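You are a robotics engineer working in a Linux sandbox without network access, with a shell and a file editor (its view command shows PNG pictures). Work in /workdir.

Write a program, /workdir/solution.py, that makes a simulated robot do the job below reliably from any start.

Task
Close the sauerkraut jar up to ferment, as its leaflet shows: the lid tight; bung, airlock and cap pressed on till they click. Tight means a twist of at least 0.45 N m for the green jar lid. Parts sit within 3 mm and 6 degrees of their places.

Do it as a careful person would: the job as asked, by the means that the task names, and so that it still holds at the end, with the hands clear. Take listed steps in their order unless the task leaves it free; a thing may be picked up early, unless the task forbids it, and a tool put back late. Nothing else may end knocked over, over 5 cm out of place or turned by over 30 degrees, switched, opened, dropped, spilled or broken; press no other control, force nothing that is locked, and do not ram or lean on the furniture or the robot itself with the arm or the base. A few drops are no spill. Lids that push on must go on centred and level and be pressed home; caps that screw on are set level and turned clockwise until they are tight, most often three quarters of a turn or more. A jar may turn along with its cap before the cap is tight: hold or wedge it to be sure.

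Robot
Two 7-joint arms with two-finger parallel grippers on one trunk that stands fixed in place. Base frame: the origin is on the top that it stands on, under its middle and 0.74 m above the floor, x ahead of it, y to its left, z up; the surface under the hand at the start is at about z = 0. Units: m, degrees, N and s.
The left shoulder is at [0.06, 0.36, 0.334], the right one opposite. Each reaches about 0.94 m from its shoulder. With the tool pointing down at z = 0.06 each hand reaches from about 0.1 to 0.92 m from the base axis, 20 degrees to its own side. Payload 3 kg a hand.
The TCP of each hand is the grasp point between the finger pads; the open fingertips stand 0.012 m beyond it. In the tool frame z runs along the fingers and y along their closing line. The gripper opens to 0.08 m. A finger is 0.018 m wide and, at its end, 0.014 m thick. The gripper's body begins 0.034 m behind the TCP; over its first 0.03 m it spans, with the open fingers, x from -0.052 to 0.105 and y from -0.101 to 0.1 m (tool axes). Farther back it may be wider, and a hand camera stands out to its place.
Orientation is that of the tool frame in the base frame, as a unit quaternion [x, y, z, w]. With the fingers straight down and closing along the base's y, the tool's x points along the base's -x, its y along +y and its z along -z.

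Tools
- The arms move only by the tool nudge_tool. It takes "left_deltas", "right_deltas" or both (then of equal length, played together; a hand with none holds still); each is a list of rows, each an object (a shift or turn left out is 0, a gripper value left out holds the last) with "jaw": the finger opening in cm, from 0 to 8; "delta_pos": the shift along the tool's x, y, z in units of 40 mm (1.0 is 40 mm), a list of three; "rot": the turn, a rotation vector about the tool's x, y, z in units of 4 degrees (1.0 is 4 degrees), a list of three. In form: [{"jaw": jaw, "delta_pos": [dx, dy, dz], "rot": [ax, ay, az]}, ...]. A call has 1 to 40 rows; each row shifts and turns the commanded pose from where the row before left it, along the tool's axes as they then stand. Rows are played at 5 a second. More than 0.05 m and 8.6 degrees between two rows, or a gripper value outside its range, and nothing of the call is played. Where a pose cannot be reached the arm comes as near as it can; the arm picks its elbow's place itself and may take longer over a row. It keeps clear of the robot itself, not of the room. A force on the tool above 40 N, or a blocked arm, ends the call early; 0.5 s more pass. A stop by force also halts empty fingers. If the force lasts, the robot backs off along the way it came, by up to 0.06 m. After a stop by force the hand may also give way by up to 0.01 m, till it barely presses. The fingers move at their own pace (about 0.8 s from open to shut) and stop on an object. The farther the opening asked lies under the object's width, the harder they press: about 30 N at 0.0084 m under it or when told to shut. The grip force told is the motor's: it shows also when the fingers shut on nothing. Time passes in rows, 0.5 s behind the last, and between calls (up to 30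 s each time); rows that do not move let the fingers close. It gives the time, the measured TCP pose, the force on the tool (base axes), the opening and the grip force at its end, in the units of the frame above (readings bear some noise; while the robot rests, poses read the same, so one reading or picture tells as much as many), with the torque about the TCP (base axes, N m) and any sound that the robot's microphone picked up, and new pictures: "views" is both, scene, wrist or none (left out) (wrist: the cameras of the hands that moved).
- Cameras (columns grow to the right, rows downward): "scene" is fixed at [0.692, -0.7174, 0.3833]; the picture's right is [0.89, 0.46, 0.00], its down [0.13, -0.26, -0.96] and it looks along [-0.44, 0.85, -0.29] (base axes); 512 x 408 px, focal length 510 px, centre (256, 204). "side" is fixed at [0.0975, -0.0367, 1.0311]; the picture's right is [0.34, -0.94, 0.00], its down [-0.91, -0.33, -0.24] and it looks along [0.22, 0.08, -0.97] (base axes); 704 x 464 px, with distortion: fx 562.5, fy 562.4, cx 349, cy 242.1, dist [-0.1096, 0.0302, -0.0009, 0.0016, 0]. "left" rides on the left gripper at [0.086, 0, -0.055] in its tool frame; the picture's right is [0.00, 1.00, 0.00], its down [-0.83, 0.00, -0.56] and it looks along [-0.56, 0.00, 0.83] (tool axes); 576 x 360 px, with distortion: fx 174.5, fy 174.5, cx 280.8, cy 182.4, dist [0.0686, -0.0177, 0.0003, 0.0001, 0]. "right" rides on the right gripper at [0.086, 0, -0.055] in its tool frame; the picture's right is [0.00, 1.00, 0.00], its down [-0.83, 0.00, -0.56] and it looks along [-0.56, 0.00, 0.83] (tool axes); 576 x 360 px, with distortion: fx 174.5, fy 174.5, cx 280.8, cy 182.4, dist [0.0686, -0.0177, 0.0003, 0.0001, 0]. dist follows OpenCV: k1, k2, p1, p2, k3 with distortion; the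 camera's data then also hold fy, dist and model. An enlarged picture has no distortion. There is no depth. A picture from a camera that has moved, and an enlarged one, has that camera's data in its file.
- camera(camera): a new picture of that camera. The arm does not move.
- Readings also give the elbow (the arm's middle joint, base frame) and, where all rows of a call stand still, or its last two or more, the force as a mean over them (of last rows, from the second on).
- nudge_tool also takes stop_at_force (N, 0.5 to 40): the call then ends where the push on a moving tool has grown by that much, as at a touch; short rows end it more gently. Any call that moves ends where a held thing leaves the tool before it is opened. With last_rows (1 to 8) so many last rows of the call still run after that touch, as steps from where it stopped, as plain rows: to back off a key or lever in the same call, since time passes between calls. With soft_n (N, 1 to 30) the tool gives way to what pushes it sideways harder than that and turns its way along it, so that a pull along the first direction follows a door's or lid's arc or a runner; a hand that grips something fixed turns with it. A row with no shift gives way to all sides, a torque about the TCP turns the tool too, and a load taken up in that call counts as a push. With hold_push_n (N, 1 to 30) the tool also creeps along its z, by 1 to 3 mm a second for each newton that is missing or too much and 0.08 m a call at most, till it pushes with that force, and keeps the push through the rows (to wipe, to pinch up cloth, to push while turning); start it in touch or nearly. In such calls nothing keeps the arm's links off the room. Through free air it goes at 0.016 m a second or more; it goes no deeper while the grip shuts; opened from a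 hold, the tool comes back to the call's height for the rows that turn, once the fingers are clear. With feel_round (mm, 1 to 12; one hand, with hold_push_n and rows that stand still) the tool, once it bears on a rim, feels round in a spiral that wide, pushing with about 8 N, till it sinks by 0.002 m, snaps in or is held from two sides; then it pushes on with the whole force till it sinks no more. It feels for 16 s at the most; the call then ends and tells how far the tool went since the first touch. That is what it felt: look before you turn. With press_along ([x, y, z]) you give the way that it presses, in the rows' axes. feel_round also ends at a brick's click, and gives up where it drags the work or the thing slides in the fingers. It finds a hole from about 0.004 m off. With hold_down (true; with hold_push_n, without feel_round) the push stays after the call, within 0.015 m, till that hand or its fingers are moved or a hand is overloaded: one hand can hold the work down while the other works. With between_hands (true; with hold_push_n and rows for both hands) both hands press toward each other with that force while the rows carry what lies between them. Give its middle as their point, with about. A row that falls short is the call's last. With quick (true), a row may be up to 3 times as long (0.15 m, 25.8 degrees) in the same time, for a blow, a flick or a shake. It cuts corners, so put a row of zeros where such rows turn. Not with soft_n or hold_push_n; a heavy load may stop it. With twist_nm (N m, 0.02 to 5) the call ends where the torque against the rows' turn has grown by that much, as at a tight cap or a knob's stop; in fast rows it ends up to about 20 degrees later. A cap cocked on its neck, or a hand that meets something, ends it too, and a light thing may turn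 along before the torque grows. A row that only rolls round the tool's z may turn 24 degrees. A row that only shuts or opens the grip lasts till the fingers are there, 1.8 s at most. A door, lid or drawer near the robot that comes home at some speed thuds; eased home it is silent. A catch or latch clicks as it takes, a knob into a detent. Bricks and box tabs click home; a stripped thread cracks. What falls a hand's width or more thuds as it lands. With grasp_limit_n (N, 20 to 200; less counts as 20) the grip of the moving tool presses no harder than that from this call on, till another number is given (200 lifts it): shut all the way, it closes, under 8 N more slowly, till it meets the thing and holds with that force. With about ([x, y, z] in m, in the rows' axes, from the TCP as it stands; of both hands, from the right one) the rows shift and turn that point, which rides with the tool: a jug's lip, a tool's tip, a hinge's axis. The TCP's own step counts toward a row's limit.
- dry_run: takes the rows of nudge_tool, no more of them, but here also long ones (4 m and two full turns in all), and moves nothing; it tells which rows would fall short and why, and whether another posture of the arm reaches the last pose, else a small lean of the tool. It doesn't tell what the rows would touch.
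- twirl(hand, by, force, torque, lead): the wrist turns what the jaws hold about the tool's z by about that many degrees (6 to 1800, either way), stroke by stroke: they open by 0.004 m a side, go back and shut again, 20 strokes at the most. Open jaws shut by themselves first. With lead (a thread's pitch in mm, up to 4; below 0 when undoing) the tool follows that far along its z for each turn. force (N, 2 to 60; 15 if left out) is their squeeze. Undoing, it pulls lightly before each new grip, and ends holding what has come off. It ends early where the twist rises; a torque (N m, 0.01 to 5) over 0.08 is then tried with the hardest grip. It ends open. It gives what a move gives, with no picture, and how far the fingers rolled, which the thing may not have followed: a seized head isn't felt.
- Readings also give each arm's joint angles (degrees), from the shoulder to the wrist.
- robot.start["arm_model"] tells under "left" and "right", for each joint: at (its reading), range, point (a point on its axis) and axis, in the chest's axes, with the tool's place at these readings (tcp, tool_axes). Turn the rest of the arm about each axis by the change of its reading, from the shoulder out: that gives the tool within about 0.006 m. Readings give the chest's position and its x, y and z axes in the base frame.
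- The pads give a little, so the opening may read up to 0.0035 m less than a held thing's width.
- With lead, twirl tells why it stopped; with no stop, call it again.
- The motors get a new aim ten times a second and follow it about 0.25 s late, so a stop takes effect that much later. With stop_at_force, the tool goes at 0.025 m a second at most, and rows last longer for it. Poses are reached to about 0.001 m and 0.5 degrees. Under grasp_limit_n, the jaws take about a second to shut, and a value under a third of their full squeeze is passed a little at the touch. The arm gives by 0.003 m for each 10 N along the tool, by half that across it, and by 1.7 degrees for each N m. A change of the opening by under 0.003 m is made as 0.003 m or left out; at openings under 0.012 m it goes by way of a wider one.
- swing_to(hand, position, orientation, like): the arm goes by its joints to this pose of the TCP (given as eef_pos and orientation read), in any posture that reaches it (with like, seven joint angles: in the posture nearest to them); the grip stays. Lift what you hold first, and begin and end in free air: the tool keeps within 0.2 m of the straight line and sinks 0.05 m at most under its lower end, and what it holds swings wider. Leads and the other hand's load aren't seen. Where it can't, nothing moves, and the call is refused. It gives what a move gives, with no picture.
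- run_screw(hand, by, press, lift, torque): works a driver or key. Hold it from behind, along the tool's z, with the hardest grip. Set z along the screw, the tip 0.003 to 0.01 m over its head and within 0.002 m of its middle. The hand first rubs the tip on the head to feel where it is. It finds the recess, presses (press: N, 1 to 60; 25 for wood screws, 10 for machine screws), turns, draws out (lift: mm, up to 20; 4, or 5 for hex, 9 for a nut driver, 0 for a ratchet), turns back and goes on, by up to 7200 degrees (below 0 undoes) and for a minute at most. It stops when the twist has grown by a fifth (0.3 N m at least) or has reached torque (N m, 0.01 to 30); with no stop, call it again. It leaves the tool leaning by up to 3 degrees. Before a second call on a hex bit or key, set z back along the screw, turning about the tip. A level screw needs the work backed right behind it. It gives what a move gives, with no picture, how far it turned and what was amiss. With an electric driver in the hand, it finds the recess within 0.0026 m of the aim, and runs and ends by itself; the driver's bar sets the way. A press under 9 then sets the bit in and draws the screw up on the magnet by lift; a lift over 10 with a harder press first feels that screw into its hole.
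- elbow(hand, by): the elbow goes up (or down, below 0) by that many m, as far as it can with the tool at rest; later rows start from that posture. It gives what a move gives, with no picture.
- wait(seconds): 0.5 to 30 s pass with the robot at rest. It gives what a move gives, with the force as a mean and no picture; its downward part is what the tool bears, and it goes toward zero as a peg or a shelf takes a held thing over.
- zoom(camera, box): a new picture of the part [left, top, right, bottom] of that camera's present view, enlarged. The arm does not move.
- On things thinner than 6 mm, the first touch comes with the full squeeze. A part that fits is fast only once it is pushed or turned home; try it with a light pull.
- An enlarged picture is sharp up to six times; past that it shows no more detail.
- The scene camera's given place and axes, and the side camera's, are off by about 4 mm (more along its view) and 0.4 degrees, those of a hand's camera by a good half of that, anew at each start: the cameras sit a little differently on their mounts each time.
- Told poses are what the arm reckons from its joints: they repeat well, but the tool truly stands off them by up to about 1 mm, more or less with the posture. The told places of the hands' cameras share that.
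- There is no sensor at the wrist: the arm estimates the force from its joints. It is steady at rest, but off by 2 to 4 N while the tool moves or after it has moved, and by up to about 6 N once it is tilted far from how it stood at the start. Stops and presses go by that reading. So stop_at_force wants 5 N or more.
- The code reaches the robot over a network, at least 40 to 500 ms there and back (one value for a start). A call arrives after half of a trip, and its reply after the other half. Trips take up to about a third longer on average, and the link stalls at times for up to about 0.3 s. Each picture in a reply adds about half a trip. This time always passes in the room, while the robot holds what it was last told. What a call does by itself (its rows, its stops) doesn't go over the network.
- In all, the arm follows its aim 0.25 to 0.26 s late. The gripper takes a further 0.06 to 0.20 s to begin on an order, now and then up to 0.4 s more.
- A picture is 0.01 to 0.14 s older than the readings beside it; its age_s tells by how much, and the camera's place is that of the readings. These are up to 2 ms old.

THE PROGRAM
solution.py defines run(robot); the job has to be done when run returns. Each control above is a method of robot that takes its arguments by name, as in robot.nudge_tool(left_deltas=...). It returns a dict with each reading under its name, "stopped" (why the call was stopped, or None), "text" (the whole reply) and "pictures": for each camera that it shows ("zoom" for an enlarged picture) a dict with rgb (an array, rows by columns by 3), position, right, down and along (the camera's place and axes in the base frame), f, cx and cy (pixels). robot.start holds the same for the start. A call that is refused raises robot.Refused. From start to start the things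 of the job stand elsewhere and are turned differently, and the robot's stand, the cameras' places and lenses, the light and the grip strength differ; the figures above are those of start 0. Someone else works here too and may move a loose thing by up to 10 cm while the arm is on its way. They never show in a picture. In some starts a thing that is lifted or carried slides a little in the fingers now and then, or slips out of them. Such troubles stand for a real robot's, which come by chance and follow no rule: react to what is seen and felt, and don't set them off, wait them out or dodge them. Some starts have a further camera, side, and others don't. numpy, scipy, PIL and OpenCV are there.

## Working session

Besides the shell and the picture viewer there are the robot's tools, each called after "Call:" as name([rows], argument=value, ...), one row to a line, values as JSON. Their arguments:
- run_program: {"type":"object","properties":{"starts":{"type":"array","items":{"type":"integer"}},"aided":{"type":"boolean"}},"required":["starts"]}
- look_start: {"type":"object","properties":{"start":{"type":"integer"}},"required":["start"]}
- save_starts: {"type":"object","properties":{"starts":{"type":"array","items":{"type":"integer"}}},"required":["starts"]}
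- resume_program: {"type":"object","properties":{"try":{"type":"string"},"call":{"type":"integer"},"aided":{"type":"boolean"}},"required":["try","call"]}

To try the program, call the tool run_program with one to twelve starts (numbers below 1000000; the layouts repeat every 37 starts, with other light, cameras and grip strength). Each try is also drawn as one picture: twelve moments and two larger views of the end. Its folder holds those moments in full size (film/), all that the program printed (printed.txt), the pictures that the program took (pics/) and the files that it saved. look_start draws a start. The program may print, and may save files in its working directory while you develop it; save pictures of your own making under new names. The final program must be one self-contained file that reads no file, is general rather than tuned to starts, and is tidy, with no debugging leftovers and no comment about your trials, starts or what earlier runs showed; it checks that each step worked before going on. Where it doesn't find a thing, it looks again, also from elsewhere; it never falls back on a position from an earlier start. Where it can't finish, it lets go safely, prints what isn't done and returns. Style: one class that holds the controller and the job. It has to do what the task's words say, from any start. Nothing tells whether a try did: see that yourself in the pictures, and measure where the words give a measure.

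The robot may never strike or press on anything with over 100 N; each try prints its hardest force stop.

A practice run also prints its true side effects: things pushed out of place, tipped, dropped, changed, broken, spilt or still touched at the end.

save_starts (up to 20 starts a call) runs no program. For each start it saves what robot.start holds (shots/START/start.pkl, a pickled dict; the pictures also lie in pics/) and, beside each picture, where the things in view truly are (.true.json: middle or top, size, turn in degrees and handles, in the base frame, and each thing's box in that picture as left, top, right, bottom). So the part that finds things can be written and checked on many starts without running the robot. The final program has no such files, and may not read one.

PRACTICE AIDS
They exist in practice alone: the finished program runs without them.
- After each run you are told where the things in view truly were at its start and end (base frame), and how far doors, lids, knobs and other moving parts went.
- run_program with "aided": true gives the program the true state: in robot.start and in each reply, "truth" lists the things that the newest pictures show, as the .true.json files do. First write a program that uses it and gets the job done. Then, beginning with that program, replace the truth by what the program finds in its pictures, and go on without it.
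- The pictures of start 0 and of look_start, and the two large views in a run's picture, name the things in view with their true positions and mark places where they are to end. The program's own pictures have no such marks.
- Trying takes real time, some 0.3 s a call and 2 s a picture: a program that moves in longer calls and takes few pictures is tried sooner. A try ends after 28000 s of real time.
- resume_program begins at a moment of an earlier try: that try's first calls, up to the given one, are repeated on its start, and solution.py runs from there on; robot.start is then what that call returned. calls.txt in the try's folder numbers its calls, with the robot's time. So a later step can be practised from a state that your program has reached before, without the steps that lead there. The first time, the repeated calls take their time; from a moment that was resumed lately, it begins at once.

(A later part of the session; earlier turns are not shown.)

Call:
run_program(starts=[130,134,26,15,129,42], aided=true)

```text
start 130: the program ran to its end; ended at 694 s after 491 calls; force stops 0; side effects: none; picture: runs/094_start130/film.png
truly, at the start (base frame, m): sauerkraut jar middle [0.262, 0.002, 0.059], turned -32.0 degrees; cabbage guard middle [0.2, 0.288, 0.027], turned 78.0 degrees; stoneware weight middle [0.185, 0.164, 0.024], turned 115.0 degrees; jar seal middle [0.361, 0.335, 0.015], turned -65.0 degrees; airlock bell middle [0.275, -0.084, 0.01], turned -5.0 degrees; green jar lid middle [0.359, 0.169, 0.028], turned -91.0 degrees; rubber bung middle [0.383, -0.145, 0.022], turned 61.0 degrees; airlock body middle [0.377, -0.339, 0.018], turned -161.0 degrees; airlock cap middle [0.256, -0.197, 0.016], turned -55.0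 degrees; fermenting jar leaflet middle [0.558, 0.045, 0.133], turned -87.0 degrees; jar parts board middle [0.299, 0.229, 0.005], turned -91.0 degrees; airlock board middle [0.305, -0.188, 0.017], turned -91.0 degrees
truly, at the end (base frame, m): sauerkraut jar middle [0.262, 0.002, 0.059], turned -35.0 degrees; cabbage guard middle [0.263, 0.001, 0.097], turned 84.0 degrees; stoneware weight middle [0.263, 0.001, 0.098], turned 111.0 degrees; jar seal middle [0.262, 0.001, 0.117], turned -70.0 degrees; airlock bell middle [0.261, 0.002, 0.182], turned 63.0 degrees; green jar lid middle [0.262, 0.002, 0.123], turned 58.0 degrees; rubber bung middle [0.262, 0.002, 0.141], turned 91.0 degrees; airlock body middle [0.262, 0.002, 0.172], turned 80.0 degrees; airlock cap middle [0.262, 0.002, 0.207], turned 61.0 degrees
[]

start 134: the program ran to its end; ended at 750 s after 423 calls; force stops 0; side effects: none; picture: runs/094_start134/film.png
truly, at the start (base frame, m): sauerkraut jar middle [0.238, 0.002, 0.059], turned -141.0 degrees; cabbage guard middle [0.213, 0.358, 0.027], turned 171.0 degrees; stoneware weight middle [0.18, 0.164, 0.021], turned -1.0 degrees; jar seal middle [0.379, 0.386, 0.012], turned -164.0 degrees; airlock bell middle [0.338, -0.287, 0.01], turned 177.0 degrees; green jar lid middle [0.391, 0.245, 0.028], turned -119.0 degrees; rubber bung middle [0.212, -0.148, 0.013], turned -179.0 degrees; airlock body middle [0.332, -0.17, 0.027], turned -124.0 degrees; airlock cap middle [0.392, -0.22, 0.013], turned 77.0 degrees; fermenting jar leaflet middle [0.583, -0.011, 0.133], turned -90.0 degrees; jar parts board middle [0.32, 0.239, 0.005], turned -93.0 degrees; airlock board middle [0.305, -0.19, 0.017], turned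 -90.0 degrees
truly, at the end (base frame, m): sauerkraut jar middle [0.238, 0.002, 0.059], turned -146.0 degrees; cabbage guard middle [0.238, 0.001, 0.097], turned 120.0 degrees; stoneware weight middle [0.239, 0.001, 0.098], turned -22.0 degrees; jar seal middle [0.238, 0.001, 0.117], turned 155.0 degrees; airlock bell middle [0.238, 0.002, 0.182], turned 42.0 degrees; green jar lid middle [0.238, 0.002, 0.123], turned 2.0 degrees; rubber bung middle [0.238, 0.002, 0.142], turned -4.0 degrees; airlock body middle [0.238, 0.002, 0.172], turned -63.0 degrees; airlock cap middle [0.238, 0.002, 0.207], turned 90.0 degrees
[]

start 26: the program ran to its end; ended at 599 s after 400 calls; force stops 0; side effects: none; picture: runs/094_start26/film.png
truly, at the start (base frame, m): sauerkraut jar middle [0.406, -0.017, 0.059], turned -177.0 degrees; cabbage guard middle [0.261, 0.362, 0.027], turned -168.0 degrees; stoneware weight middle [0.284, 0.217, 0.024], turned -18.0 degrees; jar seal middle [0.442, 0.337, 0.015], turned -24.0 degrees; airlock bell middle [0.416, -0.138, 0.027], turned 177.0 degrees; green jar lid middle [0.434, 0.194, 0.028], turned -93.0 degrees; rubber bung middle [0.346, -0.169, 0.022], turned 153.0 degrees; airlock body middle [0.433, -0.267, 0.027], turned 80.0 degrees; airlock cap middle [0.339, -0.261, 0.016], turned -110.0 degrees; fermenting jar leaflet middle [0.639, -0.037, 0.133], turned -90.0 degrees; airlock board middle [0.371, -0.189, 0.017], turned -97.0 degrees; jar parts board middle [0.378, 0.257, 0.005], turned -93.0 degrees
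truly, at the end (base frame, m): sauerkraut jar middle [0.406, -0.018, 0.059], turned -180.0 degrees; cabbage guard middle [0.406, -0.018, 0.097], turned -175.0 degrees; stoneware weight middle [0.406, -0.018, 0.098], turned 177.0 degrees; jar seal middle [0.407, -0.017, 0.117], turned -76.0 degrees; airlock bell middle [0.406, -0.017, 0.182], turned 179.0 degrees; green jar lid middle [0.406, -0.018, 0.123], turned 37.0 degrees; rubber bung middle [0.406, -0.018, 0.141], turned -170.0 degrees; airlock body middle [0.406, -0.018, 0.172], turned 147.0 degrees; airlock cap middle [0.406, -0.018, 0.207], turned 30.0 degrees
[]

start 15: the program ran to its end; ended at 653 s after 421 calls; force stops 0; side effects: none; picture: runs/094_start15/film.png
truly, at the start (base frame, m): sauerkraut jar middle [0.347, 0.014, 0.059], turned 92.0 degrees; cabbage guard middle [0.255, 0.278, 0.027], turned 151.0 degrees; stoneware weight middle [0.305, 0.163, 0.024], turned -90.0 degrees; jar seal middle [0.46, 0.302, 0.015], turned 85.0 degrees; airlock bell middle [0.306, -0.098, 0.018], turned -109.0 degrees; green jar lid middle [0.43, 0.165, 0.028], turned -90.0 degrees; rubber bung middle [0.375, -0.195, 0.022], turned 24.0 degrees; airlock body middle [0.427, -0.078, 0.018], turned -151.0 degrees; airlock cap middle [0.291, -0.218, 0.016], turned -12.0 degrees; fermenting jar leaflet middle [0.625, 0.052, 0.133], turned -90.0 degrees; airlock board middle [0.363, -0.213, 0.017], turned -77.0 degrees; jar parts board middle [0.37, 0.225, 0.005], turned -90.0 degrees
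truly, at the end (base frame, m): sauerkraut jar middle [0.348, 0.014, 0.059], turned 84.0 degrees; cabbage guard middle [0.349, 0.013, 0.097], turned 172.0 degrees; stoneware weight middle [0.348, 0.013, 0.098], turned -23.0 degrees; jar seal middle [0.349, 0.013, 0.117], turned 47.0 degrees; airlock bell middle [0.348, 0.015, 0.182], turned -110.0 degrees; green jar lid middle [0.348, 0.014, 0.123], turned 56.0 degrees; rubber bung middle [0.348, 0.014, 0.141], turned 87.0 degrees; airlock body middle [0.348, 0.014, 0.172], turned -172.0 degrees; airlock cap middle [0.348, 0.014, 0.207], turned 125.0 degrees
[]

start 129: the program ran to its end; ended at 629 s after 470 calls; force stops 1, the hardest at 73 N; side effects: none; picture: runs/094_start129/film.png
truly, at the start (base frame, m): sauerkraut jar middle [0.239, 0.053, 0.059], turned 84.0 degrees; cabbage guard middle [0.192, 0.386, 0.027], turned 38.0 degrees; stoneware weight middle [0.214, 0.223, 0.024], turned 132.0 degrees; jar seal middle [0.308, 0.41, 0.015], turned -62.0 degrees; airlock bell middle [0.265, -0.079, 0.027], turned -41.0 degrees; green jar lid middle [0.36, 0.257, 0.028], turned -74.0 degrees; rubber bung middle [0.227, -0.134, 0.022], turned 173.0 degrees; airlock body middle [0.36, -0.133, 0.027], turned 45.0 degrees; airlock cap middle [0.257, -0.183, 0.016], turned -80.0 degrees; fermenting jar leaflet middle [0.572, 0.03, 0.133], turned -93.0 degrees; airlock board middle [0.292, -0.135, 0.017], turned -80.0 degrees
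truly, at the end (base frame, m): sauerkraut jar middle [0.237, 0.054, 0.059], turned 73.0 degrees; cabbage guard middle [0.238, 0.054, 0.097], turned 40.0 degrees; stoneware weight middle [0.238, 0.054, 0.098], turned 141.0 degrees; jar seal middle [0.238, 0.053, 0.117], turned -72.0 degrees; airlock bell middle [0.237, 0.055, 0.182], turned -17.0 degrees; green jar lid middle [0.237, 0.054, 0.123], turned 78.0 degrees; rubber bung middle [0.237, 0.054, 0.142], turned -42.0 degrees; airlock body middle [0.237, 0.054, 0.172], turned 12.0 degrees; airlock cap middle [0.237, 0.054, 0.207], turned 68.0 degrees
[]

start 42: the program ran to its end; ended at 835 s after 582 calls; force stops 0; side effects: none; picture: runs/094_start42/film.png
truly, at the start (base frame, m): sauerkraut jar middle [0.341, 0.025, 0.059], turned -91.0 degrees; cabbage guard middle [0.258, 0.362, 0.027], turned 163.0 degrees; stoneware weight middle [0.242, 0.204, 0.024], turned 170.0 degrees; jar seal middle [0.418, 0.346, 0.015], turned -23.0 degrees; airlock bell middle [0.422, -0.287, 0.01], turned -3.0 degrees; green jar lid middle [0.405, 0.168, 0.028], turned -96.0 degrees; rubber bung middle [0.442, -0.097, 0.013], turned 112.0 degrees; airlock body middle [0.277, -0.09, 0.018], turned 101.0 degrees; airlock cap middle [0.269, -0.237, 0.014], turned 132.0 degrees; fermenting jar leaflet middle [0.623, -0.027, 0.133], turned -89.0 degrees; airlock board middle [0.355, -0.19, 0.017], turned -90.0 degrees; jar parts board middle [0.352, 0.234, 0.005], turned -96.0 degrees
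truly, at the end (base frame, m): sauerkraut jar middle [0.344, 0.028, 0.059], turned -159.0 degrees; cabbage guard middle [0.345, 0.025, 0.097], turned 62.0 degrees; stoneware weight middle [0.345, 0.026, 0.098], turned 159.0 degrees; jar seal middle [0.343, 0.028, 0.117], turned -128.0 degrees; airlock bell middle [0.344, 0.028, 0.182], turned -174.0 degrees; green jar lid middle [0.344, 0.028, 0.123], turned 8.0 degrees; rubber bung middle [0.344, 0.028, 0.141], turned -130.0 degrees; airlock body middle [0.344, 0.028, 0.172], turned -78.0 degrees; airlock cap middle [0.344, 0.028, 0.207], turned 99.0 degrees
['the fingers did not close on the bung']
```

```bash
cd /workdir && cp solution_clean2.py solution.py; r=$(ls -d runs/*_start129 | tail -1 | cut -c6-8); ./sm $r 170; for d in runs/${r}_*; do echo "#### $d"; grep -E "ease_off|GUARD|leave_lid/set_jaws|press/glide" $d/log.txt | sed 's/set_jaws\/set_jaws/jaws/' | cut -c1-140 | awk '/ease_off/{last=$0; n++; next} {if(last){print last, "n",n; last=""; n=0; print} else if(/GUARD/) print}'; done
```

```text
## 094_start129
[77 97] * centred guard [-0.1 -0.1  0.2] true [0. 0.] 0
[116 152] * centred weight [0.1 0.6 1. ] true [0. 1.] 0
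[130 175]    refused swing_to left [ 45.1  -3.2 -12.9 152.  -51.4  11.  -63.4] it found no way there; nothing moved
[246 329] * TWIST idle -0.05 ['-16', '-7', '-4', '-8', '-8', '6', '-1', '-15'] [ 59.7 -13.7   0.2 163.6   0.1  30.1  -7.3]
[254 339]     left {} stopped in row 2 (left hand): the force on the tool passed its limit a [] F [-2.7  1.5  1.2] T [-0.08, -0.11, 0.1] at [238.6  50.7 139.3]
[254 339] * TWIST False 1 4/11/2 z 139.3 
[271 355] * TWIST idle -0.10 ['3', '-12', '-8', '-10', '-9', '-15', '-6', '-11'] [ 61.4 -14.3  -1.7 164.1  -0.7  30.2  -6.5]
[290 376] * TWIST True 12 -11/11/0 1/13/2 4/13/2 -9/13/1 3/12/2 10/12/1 4/12/4 22/13/2 24/18/3 52/21/2 67/24/3 70/26/2 z 139.1 
[315 418]    refused swing_to right [ 19.8   7.6  41.5 149.3  89.9  -0.3 -42.4] it found no way there; nothing moved
[432 584]    refused swing_to right [ 13.7   2.3  39.9 143.9  89.3   4.8 -58.8] it found no way there; nothing moved
[467 628] FINAL guard [ 1  0 97] t0 weight [ 1  0 98] t0 seal [  1  -1 117] t0 lid [  0   0 123] t0 bung [  0   0 142] t0 body [  0   0 172] t0 bell [  0   1 182] t0 cap 
## 094_start130
[155 200] * centred weight [0.7 0.4 1.1] true [1. 0.] 0
[278 363] * TWIST idle 0.18 ['11', '7', '18', '19', '20', '16', '15', '18'] [ 46.6  -5.3  14.3 154.1   3.   30.9  -5.6]
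[295 382] * TWIST True 9 19/13/3 9/13/1 43/14/0 48/15/1 62/20/0 78/23/2 85/24/2 60/23/2 93/24/1 z 139.1 
[398 521] * LAY ANEW bell
[413 580] !! MOVED bell [0.301, -0.379, 0.022] 90 -> [0.293, -0.379, 0.01] 89
[458 653]    refused swing_to right [ 18.3 -19.   33.2 156.7  75.8  14.8 -48.9] it found no way there; nothing moved
[490 694] FINAL guard [ 1 -1 97] t0 weight [ 1 -1 98] t0 seal [  0  -1 117] t0 lid [  0   0 123] t0 bung [  0   0 141] t0 body [  0   0 172] t0 bell [ -1   0 182] t0 cap 
## 094_start134
[106 182] * centred weight [ 0.1 -0.1  1.1] true [0. 0.] 0
[232 405] * TWIST idle 0.05 ['9', '9', '4', '4', '6', '5', '4', '5'] [ 52.4  -7.1  11.5 156.1   2.9  30.8  -5.9]
[247 428] * TWIST True 9 8/11/1 15/11/2 45/10/1 46/18/1 70/20/2 34/25/4 52/21/4 77/23/1 75/24/1 z 140.0 
[274 482]    refused swing_to right [ 23.   -0.5  42.9 153.4  79.4   3.6 -34.2] it found no way there; nothing moved
[422 749] FINAL guard [ 0 -1 97] t0 weight [ 1 -1 98] t0 seal [  0  -1 117] t0 lid [  0   0 123] t0 bung [  0   0 142] t0 body [  0   0 172] t0 bell [  0   0 182] t0 cap 
## 094_start15
[101 150] * centred weight [-0.7 -0.1  1. ] true [ 0. -1.] 0
[223 341] * TWIST idle 0.06 ['1', '8', '0', '-4', '-1', '9', '13', '20'] [ 31.9   0.9  18.3 146.7  -0.7  32.3  -4.5]
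[244 368] * TWIST True 14 5/14/2 35/14/0 44/18/1 38/21/3 29/22/2 44/23/3 49/22/1 58/23/3 60/25/1 55/25/1 86/25/1 87/25/2 z 139.4 
[421 652] FINAL guard [ 1 -1 97] t0 weight [ 0 -1 98] t0 seal [  1  -1 117] t0 lid [  0   0 123] t0 bung [  0   0 141] t0 body [  0   0 172] t0 bell [  0   1 182] t0 cap 
## 094_start26
[215 314] * TWIST idle -0.09 ['-7', '-2', '-9', '-21', '-4', '-12', '-9', '-1'] [ 27.8   9.8  19.5 134.8  -6.   36.1  -3.6]
[229 332] * TWIST True 7 -16/13/3 -4/11/2 38/12/2 38/16/1 55/18/2 41/19/1 65/22/0 z 139.6 
[400 599] FINAL guard [ 0  0 97] t0 weight [ 0  0 98] t0 seal [  1   1 117] t0 lid [  0   0 123] t0 bung [  0   0 141] t0 body [  0   0 172] t0 bell [  0   1 182] t0 cap 
## 094_start42
[218 309] * TWIST idle 0.26 ['24', '23', '25', '25', '28', '29', '24', '22'] [ 35.1  -1.1  14.9 149.2   0.4  31.9  -5.5]
[255 351] * TWIST False 32 61/19/2 74/21/2 79/24/3 75/24/4 79/23/1 88/24/3 81/26/3 79/23/0 63/27/3 43/20/4 78/27/3 56/27/1 z 139.7 
[276 373] * TWIST idle 0.14 ['18', '14', '14', '15', '11', '16', '14', '13'] [ 40.   -1.2   9.5 149.3   0.2  31.9  -6. ]
[296 397] * TWIST False 14 50/20/2 38/19/1 55/22/3 72/24/2 68/24/0 51/23/1 66/26/2 77/25/1 81/26/2 46/26/2 70/26/1 53/26/1 z 139.5 
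[317 418] * TWIST idle 0.38 ['26', '24', '33', '37', '38', '44', '38', '35'] [ 44.5  -1.2   4.9 149.2   0.7  32.3  -6.6]
[337 441] * TWIST False 14 69/20/1 75/24/2 78/24/3 64/26/1 77/26/2 88/24/3 59/25/2 93/27/1 79/26/1 72/28/2 84/27/1 35/23/4 z 139.6 
[358 462] * TWIST idle 0.07 ['0', '4', '1', '3', '7', '11', '11', '8'] [ 41.5  -1.3   8.  149.2   0.6  32.2  -6.3]
[372 479] * TWIST True 8 58/13/0 12/20/1 56/20/2 31/22/1 57/26/0 57/25/0 81/25/1 71/28/2 z 139.6 
[394 510] !! MOVED bung [0.442, -0.097, 0.013] 0 -> [0.516, -0.148, 0.011] 68
[397 518] * TROUBLE Trouble('the fingers did not close on the bung') 
[452 598] * LAY ANEW body
[465 653] !! MOVED body [0.401, -0.409, 0.024] 90 -> [0.402, -0.41, 0.018] 90
[582 834] FINAL guard [ 1 -3 97] t0 weight [ 1 -2 98] t0 seal [ -1   0 117] t0 lid [  0   0 123] t0 bung [  0   0 141] t0 body [  0   0 172] t0 bell [  0   0 182] t0 cap 
#### runs/094_start129
[58 73] !! GUARD [ 1. -2.]
[70 90] !! GUARD [0. 0.]
[162 213]    . press/ease_off/lean_on l tcp [  0.2  -0.3 135.3] F [-0.7 -1.7  2.9] T [-24 -16 -11] jar [239  53  59] 0 g [0 0] n 4
[163 214]    . press/glide l tcp [  0.    1.4 141.8] F [-0.6  1.4 -1.5] T [-10  -5   1] jar [239  52  59] 0 g [0 1]
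[207 277]    . leave_lid/ease_off/lean_on l tcp [  0.3  -0.1 142.6] F [ 2.7 -3.3  6.8] T [-13   2  -4] jar [239  51  59] 0 g [0 1] n 1
[208 279]    . leave_lid/jaws l tcp [  0.3  -0.1 142.6] F [-0.6  0.7  0.7] T [-17   4  -8] jar [239  51  59] 0 g [0 1]
[228 310]    . leave_lid/ease_off/lean_on l tcp [  1.    0.3 139.2] F [-0.6  1.1  5.5] T [ -9 -17  -1] jar [239  51  59] 0 g [0 1] n 1
[229 311]    . leave_lid/jaws l tcp [  1.    0.3 139.2] F [-1.7  1.5  1. ] T [-16 -16  -6] jar [239  51  59] 0 g [0 1]
[293 379]    . leave_lid/ease_off/lean_on l tcp [  0.3   0.6 139.1] F [ 0.4 -1.1  6.1] T [2 5 5] jar [237  53  59] 0 g [1 1] n 3
[294 380]    . leave_lid/jaws l tcp [  0.2   0.6 139.2] F [-1.3  0.   0.8] T [ 1 -7 -9] jar [237  53  59] 0 g [1 1]
[348 457]    . press/ease_off/lean_on r tcp [  0.4  -0.3 167.7] F [0.1 1.6 4.4] T [ 19 -19  18] jar [237  53  59] 0 g [1 1] n 4
[349 458]    . press/glide r tcp [  0.   -1.  173.8] F [-0.5  0.1 -3. ] T [ 21 -13   5] jar [237  53  59] 0 g [1 1]
[389 518]    . press/ease_off/lean_on r tcp [  0.1   0.7 222. ] F [3.2 0.7 4.8] T [ 8 -8  4] jar [237  53  59] 0 g [1 1] n 3
[390 519]    . press/glide r tcp [ -0.6  -0.7 228.1] F [ 0.5  0.6 -1.8] T [ 1 -2  5] jar [237  53  59] 0 g [1 1]
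[460 618]    . press/ease_off/lean_on r tcp [  0.7  -0.3 226.1] F [-0.3 -1.6  4.1] T [19 10  4] jar [237  54  59] 0 g [1 0] n 3
[461 619]    . press/glide r tcp [  1.   -0.5 233.2] F [ 0.8 -0.4 -1.2] T [13 11 -5] jar [237  54  59] 0 g [1 0]
#### runs/094_start130
[135 172] !! GUARD [-2.  0.]
[148 192] !! GUARD [1. 0.]
[195 252]    . press/ease_off/lean_on l tcp [ -0.2  -0.8 135. ] F [-0.2 -1.1  3.7] T [-34  21  24] jar [262   2  59] 0 g [1 0] n 4
[196 253]    . press/glide l tcp [ -0.4   0.4 141.6] F [ 0.3  0.6 -2. ] T [-12   0   2] jar [262   2  59] 0 g [1 0]
[238 311]    . leave_lid/ease_off/lean_on l tcp [ -0.5   1.4 142.7] F [-1.9  2.4  4.1] T [11 -9 19] jar [262   2  59] 0 g [1 0] n 2
[239 312]    . leave_lid/jaws l tcp [ -0.5   1.4 142.6] F [0.9 1.3 0.2] T [-13   8  17] jar [262   2  59] 0 g [1 0]
[260 344]    . leave_lid/ease_off/lean_on l tcp [  0.    0.3 139.1] F [-1.2  2.9  5.5] T [-5 19 17] jar [262   2  59] 0 g [ 1 -1] n 2
[261 346]    . leave_lid/jaws l tcp [  0.    0.4 139.2] F [ 0.   1.2 -0.6] T [-19   2  24] jar [262   2  59] 0 g [ 1 -1]
[299 386]    . leave_lid/ease_off/lean_on l tcp [  0.    0.4 139.1] F [ 0.1 -2.3  5.2] T [-23  33  38] jar [262   1  59] 0 g [1 0] n 4
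[300 388]    . leave_lid/jaws l tcp [ -0.1   0.4 139.1] F [0.2 0.2 1. ] T [-7  4 20] jar [262   1  59] 0 g [1 0]
[347 450]    . press/ease_off/lean_on r tcp [ -0.8  -0.4 166.2] F [0.3 2.7 5.3] T [-17   2  -1] jar [262   2  59] 0 g [ 1 -1] n 3
[348 452]    . press/glide r tcp [ -1.2  -1.4 172.4] F [ 0.3  0.6 -0.2] T [-1  9 -2] jar [262   2  59] 0 g [ 1 -1]
[391 513]    . press/ease_off/lean_on r tcp [ -0.6  -0.9 221.3] F [0.4 0.  5.2] T [-13 -28  -3] jar [262   2  59] 0 g [ 1 -1] n 4
[392 514]    . press/glide r tcp [ -1.   -1.6 227.6] F [-1.   0.2 -1.3] T [ -7 -18  -4] jar [262   2  59] 0 g [ 1 -1]
[483 683]    . press/ease_off/lean_on r tcp [  0.8  -0.2 225.2] F [-2.8 -0.2  5.9] T [-20  -8  -1] jar [262   2  59] 0 g [ 1 -1] n 2
[484 684]    . press/glide r tcp [  0.8  -0.8 232.1] F [-1.1  0.6 -0.6] T [-1 -8 -7] jar [262   2  59] 0 g [ 1 -1]
#### runs/094_start134
[149 259]    . press/ease_off/lean_on l tcp [  0.8  -1.1 135.7] F [ 2.6 -3.4  6.5] T [10 49 11] jar [238   2  59] 0 g [0 0] n 3
[150 261]    . press/glide l tcp [  0.6   0.6 142. ] F [ 1.  -1.4 -0.2] T [13 15  1] jar [238   2  59] 0 g [0 0]
[191 336]    . leave_lid/ease_off/lean_on l tcp [  0.3  -0.8 143.3] F [-1.2 -0.6  4.9] T [-9 23  1] jar [238   2  59] 0 g [-1  0] n 2
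[192 338]    . leave_lid/jaws l tcp [  0.3  -0.7 143.3] F [ 0.6  0.7 -0.3] T [ 4  9 -7] jar [238   2  59] 0 g [-1  0]
[214 380]    . leave_lid/ease_off/lean_on l tcp [ -0.1  -0.2 139.9] F [-3.7 -2.2  4.9] T [12 32 -3] jar [238   2  59] 0 g [ 0 -1] n 2
[215 382]    . leave_lid/jaws l tcp [ -0.1  -0.2 139.9] F [ 2.2 -0.4 -0.4] T [ 5 32 -6] jar [238   2  59] 0 g [ 0 -1]
[251 434]    . leave_lid/ease_off/lean_on l tcp [  0.7  -0.6 140. ] F [ 1.4 -1.4  4.5] T [-16  21  12] jar [238   2  59] 0 g [ 0 -1] n 4
[252 436]    . leave_lid/jaws l tcp [  0.7  -0.6 140. ] F [ 0.2 -0.3  0.6] T [-1 20  1] jar [238   2  59] 0 g [ 0 -1]
[304 530]    . press/ease_off/lean_on r tcp [  0.1  -1.3 167.3] F [-0.6  3.1  3.8] T [  1 -16   8] jar [238   2  59] 0 g [ 0 -1] n 3
[305 532]    . press/glide r tcp [  0.   -1.9 174.4] F [-1.  -0.4 -0.7] T [  5 -25  -7] jar [238   2  59] 0 g [ 0 -1]
[348 610]    . press/ease_off/lean_on r tcp [ -0.3   0.1 222.4] F [-1.5  0.   4.7] T [ -4 -21  22] jar [238   2  59] 0 g [ 0 -1] n 3
[349 611]    . press/glide r tcp [ -0.3  -0.4 229. ] F [-1.8  0.3  0.5] T [ 18 -24  -5] jar [238   2  59] 0 g [ 0 -1]
[415 736]    . press/ease_off/lean_on r tcp [  0.9   0.  226.7] F [-1.6 -1.3  6.8] T [-31 -16  19] jar [238   2  59] 0 g [ 0 -1] n 2
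[416 737]    . press/glide r tcp [  0.8  -0.2 232.7] F [-0.4 -0.9  0.6] T [-8 -8  2] jar [238   2  59] 0 g [ 0 -1]
#### runs/094_start15
[140 210]    . press/ease_off/lean_on l tcp [  1.5  -1.9 135.3] F [1.6 1.2 5.6] T [-15   1  -2] jar [347  14  59] 0 g [0 0] n 4
[141 212]    . press/glide l tcp [  0.3  -1.3 141.7] F [ 1.1  1.2 -0.7] T [  7  10 -14] jar [347  14  59] 0 g [0 0]
[182 279]    . leave_lid/ease_off/lean_on l tcp [  0.8  -1.1 142.6] F [ 1.1 -1.1  6.8] T [-15  20  -1] jar [347  14  59] 0 g [ 0 -1] n 1
[183 281]    . leave_lid/jaws l tcp [  0.7  -1.1 142.6] F [ 1.5  1.  -0.4] T [-20  10  -7] jar [347  14  59] 0 g [ 0 -1]
[205 318]    . leave_lid/ease_off/lean_on l tcp [ -0.9  -0.5 139.3] F [ 2.7 -1.   4.9] T [ 6 15 16] jar [349  13  59] 0 g [ 0 -1] n 2
[206 320]    . leave_lid/jaws l tcp [ -1.   -0.5 139.3] F [1.8 0.9 0.6] T [-1 14  6] jar [349  13  59] 0 g [ 0 -1]
[248 373]    . leave_lid/ease_off/lean_on l tcp [  0.7  -1.2 139.4] F [0.7 0.5 5. ] T [ 1  0 16] jar [348  14  59] 0 g [ 1 -1] n 4
[249 375]    . leave_lid/jaws l tcp [  0.7  -1.2 139.4] F [0.1 0.6 0.3] T [14  4 11] jar [348  14  59] 0 g [ 1 -1]
[295 449]    . press/ease_off/lean_on r tcp [ -0.2  -0.2 166.5] F [0.4 0.  5.2] T [ 6 -9 12] jar [348  14  59] 0 g [ 1 -1] n 3
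[296 451]    . press/glide r tcp [ -0.8  -1.4 172.2] F [-0.1  0.4 -1.4] T [ -6   2 -31] jar [348  14  59] 0 g [ 1 -1]
[345 526]    . press/ease_off/lean_on r tcp [  0.5  -0.8 221.5] F [0.  0.7 4.6] T [16  2 12] jar [348  14  59] 0 g [ 1 -1] n 4
[346 528]    . press/glide r tcp [  0.1  -2.  227.1] F [ 0.6  0.4 -0.6] T [-15  13 -14] jar [348  14  59] 0 g [ 1 -1]
[414 641]    . press/ease_off/lean_on r tcp [  0.2   0.2 225.4] F [1.5 0.5 6.2] T [-1 18 12] jar [348  14  59] 0 g [ 1 -1] n 3
[415 642]    . press/glide r tcp [ -0.1  -1.1 230.5] F [ 0.1 -0.4 -0.3] T [ -9  -5 -12] jar [348  14  59] 0 g [ 1 -1]
#### runs/094_start26
[132 192]    . press/ease_off/lean_on l tcp [  0.8  -0.5 135.6] F [0.7 0.3 5.1] T [  2   1 -20] jar [406 -17  59] 0 g [-1  0] n 4
[133 193]    . press/glide l tcp [ -0.5  -0.4 141.2] F [ 1.4 -1.2  0.6] T [ 18  17 -21] jar [406 -17  59] 0 g [-1  0]
[174 256]    . leave_lid/ease_off/lean_on l tcp [ -0.3   0.1 142.8] F [ 0.4 -0.4  5.4] T [ 5 12 -9] jar [406 -17  59] 0 g [-1  0] n 2
[175 258]    . leave_lid/jaws l tcp [ -0.2   0.2 142.7] F [ 0.4 -0.2  1.5] T [  4   5 -14] jar [406 -17  59] 0 g [-1  0]
[197 293]    . leave_lid/ease_off/lean_on l tcp [  0.5  -0.3 139.6] F [ 2.9 -0.3  5. ] T [ 9 15 -4] jar [406 -17  59] 0 g [-1 -1] n 2
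[198 295]    . leave_lid/jaws l tcp [ -0.3  -0.7 139.6] F [-0.1 -0.3  4.7] T [ 11   5 -20] jar [406 -17  59] 0 g [-1 -1]
[233 336]    . leave_lid/ease_off/lean_on l tcp [  0.1  -0.4 139.7] F [ 0.3 -1.6  5.3] T [11 19 11] jar [406 -18  59] 0 g [-1  0] n 4
[234 338]    . leave_lid/jaws l tcp [  0.   -0.4 139.7] F [ 0.8 -0.3  0.9] T [  5  19 -18] jar [406 -18  59] 0 g [0 0]
[280 409]    . press/ease_off/lean_on r tcp [ -0.8  -0.7 166.6] F [2.8 1.3 6.1] T [ 8  8 10] jar [406 -18  59] 0 g [-1  0] n 3
[281 410]    . press/glide r tcp [ -1.9  -1.9 173.5] F [ 1.2 -0.4  1.6] T [  0  10 -14] jar [406 -18  59] 0 g [-1  0]
[325 481]    . press/ease_off/lean_on r tcp [ -0.3  -0.2 221.2] F [-1.1  0.6  5.5] T [ 23 -13   2] jar [406 -18  59] 0 g [0 0] n 4
[326 482]    . press/glide r tcp [ -0.6  -0.5 227.3] F [-1.   0.1  0.8] T [ -5 -25  -2] jar [406 -18  59] 0 g [0 0]
[394 589]    . press/ease_off/lean_on r tcp [ -0.3  -0.1 225.2] F [-0.8  0.   5.5] T [-1  6  6] jar [406 -18  59] 0 g [0 0] n 4
[395 590]    . press/glide r tcp [ -0.4  -0.5 231.7] F [0.5 1.  0.4] T [-4  0 -8] jar [406 -18  59] 0 g [0 0]
#### runs/094_start42
[137 192]    . press/ease_off/lean_on l tcp [  0.   -1.4 135.5] F [ 0.5 -2.4  2.8] T [ 1  5 23] jar [341  25  59] 0 g [ 1 -1] n 4
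[138 193]    . press/glide l tcp [ -0.4  -0.9 142.2] F [0.7 0.3 0.6] T [12 15 -7] jar [341  25  59] 0 g [ 1 -1]
[180 256]    . leave_lid/ease_off/lean_on l tcp [  1.   -0.7 142.8] F [1.  0.2 4.5] T [-4  1 23] jar [341  25  59] 0 g [ 1 -1] n 2
[181 258]    . leave_lid/jaws l tcp [ -0.7  -1.4 143.2] F [-1.1 -2.1  5.3] T [14 22 13] jar [342  25  59] 0 g [ 1 -1]
[200 289]    . leave_lid/ease_off/lean_on l tcp [  0.6  -0.3 139.6] F [3.5 0.4 5.8] T [10 23 20] jar [342  25  59] 0 g [ 1 -1] n 1
[201 291]    . leave_lid/jaws l tcp [  0.6  -0.3 139.5] F [ 0.9 -1.   1.2] T [ 8 13 20] jar [342  25  59] 0 g [ 1 -1]
[259 356]    . leave_lid/ease_off/lean_on l tcp [  0.   -1.1 139.7] F [ 2.6 -0.5  5.7] T [ 6 -3 39] jar [344  29  59] 0 g [ 0 -1] n 4
[260 357]    . leave_lid/jaws l tcp [  0.   -1.1 139.7] F [ 2.4 -1.5  1.6] T [14 24  7] jar [344  29  59] 0 g [ 0 -1]
[279 377] !! GUARD [3. 0.]
[300 401]    . leave_lid/ease_off/lean_on l tcp [  0.8  -0.4 139.5] F [ 1.8 -0.3  5. ] T [15 -7 29] jar [344  29  59] 0 g [ 3 -1] n 4
[301 403]    . leave_lid/jaws l tcp [  0.8  -0.3 139.5] F [ 0.9 -1.1  0.6] T [11 19 -2] jar [344  29  59] 0 g [ 3 -1]
[328 430] !! GUARD [ 2. -2.]
[341 446]    . leave_lid/ease_off/lean_on l tcp [  0.7  -0.3 139.6] F [1.8 0.8 4.6] T [-1 27 37] jar [344  28  59] 0 g [ 2 -1] n 4
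[342 446] !! GUARD [ 0. -2.]
[376 484]    . leave_lid/ease_off/lean_on l tcp [  0.9  -1.5 139.6] F [ 2.5 -4.   3.5] T [ 6 45 31] jar [344  28  59] 0 g [ 0 -3] n 4
[377 485]    . leave_lid/jaws l tcp [  0.7  -0.1 139.6] F [ 1.9 -1.4  5.1] T [24 26 10] jar [344  28  59] 0 g [ 1 -3]
[445 590]    . press/ease_off/lean_on r tcp [  0.4  -0.7 166.7] F [3.1 1.8 5. ] T [22 24 16] jar [344  28  59] 0 g [ 1 -3] n 3
[446 591]    . press/glide r tcp [ -0.8  -1.  173.6] F [ 0.2 -0.1 -1.3] T [19 14 12] jar [344  28  59] 0 g [ 1 -3]
[509 723]    . press/ease_off/lean_on r tcp [ -0.2   0.4 221.2] F [ 1.8 -1.2  5.2] T [ 8 51  3] jar [344  28  59] 0 g [ 1 -3] n 4
[510 724]    . press/glide r tcp [ -0.5  -0.3 227.2] F [ 0.6  0.3 -0.3] T [14 38 11] jar [344  28  59] 0 g [ 1 -3]
[575 823]    . press/ease_off/lean_on r tcp [ -0.5   0.  225.3] F [0.7 0.6 5.2] T [-3 47 17] jar [344  28  59] 0 g [ 1 -3] n 3
[576 824]    . press/glide r tcp [ -0.9  -0.3 231.1] F [ 1.5 -0.2  0.5] T [20 27 -5] jar [344  28  59] 0 g [ 1 -3]
```

```bash
cd /workdir; cmp solution.py solution_clean2.py; sed -n '/^\[23[0-9] /,/^\[27[5-9] /p' runs/094_start129/log.txt | cut -c1-330 | head -50; echo; sed -n '/^\[218 /,/^\[256 /p' runs/094_start42/log.txt | cut -c1-170; grep -l "passed its limit" runs/0[6-9]*/log.txt | head -30
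```

```text
[230 313]    . leave_lid/lift/glide l tcp [ -0.4   1.3 187.2] F [-0.2  0.2 -0.6] T [-8  0 -5] jar [239  51  59] 0 g [0 1]
[233 314] v53 check_host jar OK sup 0.78 fill -0.89 at [239.1  51.3  60.2] tilt 0.2 err [0.1 0.3 1.2] 0 0.1s
[234 314] v54 seen_on_seat lid OK sup 0.90 fill 0.72 at [239.3  51.3 124.1] tilt 0.3 err [0.3 0.3 0.1] 0 0.2s
[234 314] * off seat lid True [ 0.2 -0.6  0.5]
[237 321]    . over_lid/set_jaws/set_jaws l tcp [  0.6   0.3 198.1] F [-0.2  1.3 -1. ] T [-8 -1  8] jar [239  51  59] 0 g [0 1]
[238 322]    . over_lid/glide l tcp [ -0.1   0.7 162.7] F [-0.3  0.2  0.8] T [ -8  -8 -13] jar [239  51  59] 0 g [0 1]
[246 329] * TWIST idle -0.05 ['-16', '-7', '-4', '-8', '-8', '6', '-1', '-15'] [ 59.7 -13.7   0.2 163.6   0.1  30.1  -7.3]
[246 329] * grip lid 1 
[247 331]    . grip_lid/grip_lid/glide l tcp [  0.4   0.8 141.3] F [-2.  -0.3  0.2] T [-11 -17  -4] jar [239  51  59] 0 g [0 1]
[248 332]    . grip_lid/grip_lid/glide l tcp [  0.3   0.5 139.1] F [-1.9  0.6  2.6] T [ -1 -17   3] jar [239  51  59] 0 g [0 1]
[249 334]    . grip_lid/set_jaws/set_jaws l tcp [  0.    0.2 139.1] F [-2.2  1.1  3.5] T [-9 -9 -6] jar [239  51  59] 0 g [0 1]
[249 334]   shut 0.046 39.2
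[250 335]    . bear_on/bear_on/lean_on l tcp [  0.1   0.2 139.1] F [-2.3  2.2  6. ] T [ -1 -29   6] jar [239  51  59] 0 g [0 1]
[251 336]    . bear_on/bear_on/lean_on l tcp [  0.1   0.2 139.1] F [-0.1  1.7  8.1] T [ -3 -20   0] jar [239  51  59] 0 g [0 1]
[252 337]    . bear_on/bear_on/lean_on l tcp [  0.1   0.2 139.1] F [-1.1  2.4 10.9] T [ -2 -17  -5] jar [239  51  59] 0 g [0 1]
[253 338]    . twist_tight/twist_tight/lean_on l tcp [  0.    0.2 139.1] F [ 0.   2.4 11.3] T [ 5 -5  4] jar [239  51  59] 0 g [0 1]
[254 339]    nudge_tool left {} stopped in row 2 (left hand): the force on the tool passed its limit a [] F [-2.7  1.5  1.2] T [-0.08, -0.11, 0.1] at [238.6  50.7 139.3]
[254 339]    . twist_tight/twist_tight/lean_on l tcp [  0.6  -3.3 139.3] F [-2.7  1.5  1.2] T [ -8 -11  10] jar [238  54  59] 0 g [0 0]
[254 339] * TWIST False 1 4/11/2 z 139.3 
[255 340]    . leave_lid/set_jaws/set_jaws l tcp [  0.8  -2.3 139.3] F [-0.2  0.9 -0.3] T [-13  -7 -11] jar [238  53  59] 0 g [1 1]
[256 342]    . leave_lid/lift/glide l tcp [  0.9  -2.1 189.5] F [-0.4  1.1 -2.6] T [-19  -6  -9] jar [238  53  59] 0 g [1 1]
[259 344] v55 check_host jar OK sup 0.83 fill -0.90 at [237.8  53.9  60.6] tilt 0.1 err [-0.2  0.9  1.6] 0 0.1s
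[260 344] v56 seen_on_seat lid OK sup 0.88 fill 0.55 at [237.9  53.9 124. ] tilt 0.1 err [-0.1  0.9  0. ] 0 0.2s
[260 344] * off seat lid True [ 0.1 -1.   0. ]
[262 347]    . over_lid/set_jaws/set_jaws l tcp [  0.2   1.  198.2] F [-0.7 -0.5 -0.5] T [-3 -2 -3] jar [238  53  59] 0 g [1 1]
[263 348]    . over_lid/glide l tcp [ -0.6   1.  163. ] F [-1.   0.9  0.6] T [ -8 -10   1] jar [238  53  59] 0 g [1 1]
[271 355] * TWIST idle -0.10 ['3', '-12', '-8', '-10', '-9', '-15', '-6', '-11'] [ 61.4 -14.3  -1.7 164.1  -0.7  30.2  -6.5]
[271 355] * grip lid 1 
[272 356]    . grip_lid/grip_lid/glide l tcp [  0.6   0.  141.2] F [-1.9  0.5  0.4] T [-15 -22   3] jar [238  53  59] 0 g [1 1]
[273 358]    . grip_lid/grip_lid/glide l tcp [  0.   -0.3 139.3] F [-2.  -1.2  1.6] T [-14 -11  -8] jar [238  54  59] 0 g [1 0]
[274 359]    . grip_lid/set_jaws/set_jaws l tcp [ -0.1  -0.5 139.4] F [-1.5  1.6  2.2] T [-22  -2  -7] jar [238  54  59] 0 g [1 0]
[274 359]   shut 0.046 38.9
[275 360]    . bear_on/bear_on/lean_on l tcp [ -0.1  -0.5 139.4] F [-1.8 -1.   6.7] T [-13  -4  -6] jar [238  54  59] 0 g [1 0]

[218 309] * TWIST idle 0.26 ['24', '23', '25', '25', '28', '29', '24', '22'] [ 35.1  -1.1  14.9 149.2   0.4  31.9  -5.5]
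[218 309] * grip lid 0 
[219 311]    . grip_lid/grip_lid/glide l tcp [ -0.8  -0.4 140.8] F [1.6 0.4 3.2] T [-1 24 14] jar [342  25  59] 0 g [ 1 -1]
[220 313]    . grip_lid/grip_lid/glide l tcp [ -0.2  -0.7 139.7] F [-0.6  1.5  7.3] T [-2  9 14] jar [342  25  59] 0 g [ 1 -1]
[221 314]    . grip_lid/set_jaws/set_jaws l tcp [  0.3  -1.1 139.6] F [-0.3  0.9  8.4] T [-1  6  6] jar [342  25  59] 0 g [ 1 -1]
[221 314]   shut 0.0461 40.1
[222 316]    . bear_on/bear_on/lean_on l tcp [  0.3  -1.1 139.6] F [0.  1.1 8.3] T [-2  3  5] jar [342  25  59] 0 g [ 1 -1]
[223 316]    . bear_on/bear_on/lean_on l tcp [  0.3  -1.1 139.6] F [-0.6  1.6 10.9] T [ 1 15  7] jar [342  25  59] 0 g [ 1 -1]
[224 318]    . twist_tight/twist_tight/lean_on l tcp [  1.1  -0.9 139.5] F [ 1.  -0.4 13. ] T [ 0  3 24] jar [341  25  59] 0 g [ 1 -1]
[225 319]    . twist_tight/twist_tight/lean_on l tcp [  0.3  -0.6 139.5] F [ 1.7  2.3 12.4] T [ 3 -9 34] jar [342  25  59] 0 g [1 0]
[226 320]    . twist_tight/twist_tight/lean_on l tcp [  0.5  -0.4 139.7] F [ 1.4  1.9 10. ] T [-4 -2 46] jar [342  25  59] 0 g [1 0]
[227 321]    . twist_tight/twist_tight/lean_on l tcp [  0.8  -0.3 139.7] F [ 0.5  2.8 12.8] T [  4 -10  54] jar [342  25  59] 0 g [1 0]
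[228 322]    . twist_tight/twist_tight/lean_on l tcp [  0.8  -1.  139.7] F [-1.6  1.2 17. ] T [-1 -2 43] jar [342  26  59] 0 g [ 1 -1]
[229 323]    . twist_tight/twist_tight/lean_on l tcp [  1.   -0.9 139.7] F [-2.3  1.8 18.5] T [ 14 -21  39] jar [342  26  59] 0 g [ 1 -1]
[230 324]    . twist_tight/twist_tight/lean_on l tcp [  0.6  -0.8 139.7] F [ 0.   1.6 16.7] T [  8 -19  48] jar [342  26  59] 0 g [ 1 -1]
[231 325]    . twist_tight/twist_tight/lean_on l tcp [  0.9  -0.5 139.7] F [-2.   5.7 17.9] T [ -7 -19  51] jar [342  26  59] 0 g [1 0]
[232 326]    . twist_tight/twist_tight/lean_on l tcp [  0.7  -0.4 139.7] F [-0.1  3.1 19. ] T [-10   3  34] jar [342  26  59] 0 g [1 0]
[233 327]    . twist_tight/twist_tight/lean_on l tcp [  0.8  -1.1 139.4] F [-2.6  3.2 16. ] T [ -8 -19  43] jar [342  27  59] 0 g [ 1 -1]
[234 328]    . twist_tight/twist_tight/lean_on l tcp [  0.5  -1.1 139.4] F [ 0.1 -1.3 11.3] T [15  0 10] jar [342  27  59] 0 g [ 1 -1]
[235 330]    . twist_tight/twist_tight/lean_on l tcp [  0.7  -0.9 139.4] F [-2.   3.4 16.3] T [22 -5 33] jar [342  27  59] 0 g [ 1 -1]
[236 331]    . twist_tight/twist_tight/lean_on l tcp [  0.7  -1.1 139.4] F [ 1.5  2.  13. ] T [ 20 -15  25] jar [342  27  59] 0 g [ 1 -1]
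[237 332]    . twist_tight/twist_tight/lean_on l tcp [  0.7  -0.2 139.6] F [ 0.3  0.9 12.3] T [ 29 -17  34] jar [342  27  59] 0 g [1 0]
[238 333]    . twist_tight/twist_tight/lean_on l tcp [  0.1  -0.2 139.6] F [ 2.9  2.7 12.9] T [23 -3 37] jar [343  27  59] 0 g [0 0]
[239 334]    . twist_tight/twist_tight/lean_on l tcp [  0.8  -0.4 139.6] F [ 1.  -0.8 11.8] T [ 36 -19  54] jar [342  27  59] 0 g [ 1 -1]
[240 335]    . twist_tight/twist_tight/lean_on l tcp [  0.6  -0.3 139.6] F [ 1.7  0.  17.3] T [30 12 40] jar [342  27  59] 0 g [ 1 -1]
[241 336]    . twist_tight/twist_tight/lean_on l tcp [  0.2  -0.3 139.6] F [ 2.1  3.1 15.8] T [29 -2 39] jar [343  27  59] 0 g [ 1 -1]
[242 337]    . twist_tight/twist_tight/lean_on l tcp [  0.1  -0.2 139.6] F [ 1.4  0.7 14.8] T [26  1 53] jar [343  27  59] 0 g [0 0]
[243 338]    . twist_tight/twist_tight/lean_on l tcp [ -0.1  -0.1 139.6] F [ 1.8  2.3 19.6] T [28 14 47] jar [343  27  59] 0 g [0 0]
[244 339]    . twist_tight/twist_tight/lean_on l tcp [  0.2  -1.  139.6] F [-0.3  2.3 19.3] T [20 14 61] jar [343  28  59] 0 g [ 1 -1]
[245 340]    . twist_tight/twist_tight/lean_on l tcp [  0.2  -1.  139.6] F [ 1.5  2.4 21.4] T [27 23 74] jar [343  28  59] 0 g [ 1 -1]
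[246 341]    . twist_tight/twist_tight/lean_on l tcp [  0.4  -1.1 139.6] F [ 0.5  3.5 24.1] T [19 24 79] jar [343  28  59] 0 g [ 1 -1]
[247 342]    . twist_tight/twist_tight/lean_on l tcp [  0.7  -1.1 139.6] F [ 1.3  4.  24.9] T [13 26 75] jar [343  28  59] 0 g [ 1 -1]
[248 344]    . twist_tight/twist_tight/lean_on l tcp [  0.7  -0.9 139.6] F [ 0.8  0.9 23.7] T [19 24 79] jar [343  28  59] 0 g [ 1 -1]
[249 345]    . twist_tight/twist_tight/lean_on l tcp [  0.8  -0.9 139.6] F [ 0.8  3.1 24. ] T [21 17 88] jar [343  28  59] 0 g [ 1 -1]
[250 346]    . twist_tight/twist_tight/lean_on l tcp [  0.8  -0.7 139.6] F [-0.3  3.9 26.9] T [ 9 25 81] jar [343  28  59] 0 g [ 1 -1]
[251 347]    . twist_tight/twist_tight/lean_on l tcp [ -0.1  -0.6 139.7] F [ 0.9  0.  23.2] T [11 23 79] jar [344  28  59] 0 g [ 0 -1]
[252 348]    . twist_tight/twist_tight/lean_on l tcp [  0.2  -0.5 139.7] F [ 0.5  3.7 27.2] T [18 19 63] jar [344  28  59] 0 g [ 0 -1]
[253 349]    . twist_tight/twist_tight/lean_on l tcp [ -0.1  -0.4 139.7] F [ 3.6 -1.8 20.1] T [ 31 -72  43] jar [344  28  59] 0 g [ 0 -1]
[254 350]    . twist_tight/twist_tight/lean_on l tcp [ -0.1  -0.4 139.7] F [-0.8  3.1 27.6] T [21 19 78] jar [344  28  59] 0 g [ 0 -1]
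[255 351]    . twist_tight/twist_tight/lean_on l tcp [  0.   -1.1 139.7] F [-0.8  0.6 27.6] T [26 18 56] jar [344  29  59] 0 g [ 0 -1]
[255 351] * TWIST False 32 61/19/2 74/21/2 79/24/3 75/24/4 79/23/1 88/24/3 81/26/3 79/23/0 63/27/3 43/20/4 78/27/3 56/27/1 z 139.7 
[256 352]    . leave_lid/ease_off/lean_on l tcp [  0.   -1.1 139.7] F [ 0.9  0.7 20.5] T [16 13 45] jar [344  29  59] 0 g [ 0 -1]
runs/063_start8/log.txt
runs/067_start1/log.txt
runs/067_start7/log.txt
runs/070_start7/log.txt
runs/071_start1/log.txt
runs/071_start10/log.txt
runs/071_start12/log.txt
runs/071_start15/log.txt
runs/071_start16/log.txt
runs/071_start19/log.txt
runs/071_start20/log.txt
runs/072_start10/log.txt
runs/072_start17/log.txt
runs/072_start19/log.txt
runs/073_start28/log.txt
runs/073_start36/log.txt
runs/074_start1/log.txt
runs/074_start32/log.txt
runs/074_start33/log.txt
runs/074_start36/log.txt
runs/074_start7/log.txt
runs/075_start21/log.txt
runs/079_start55/log.txt
runs/085_start55/log.txt
runs/086_start38/log.txt
runs/087_start104/log.txt
runs/088_start42/log.txt
runs/094_start129/log.txt
```

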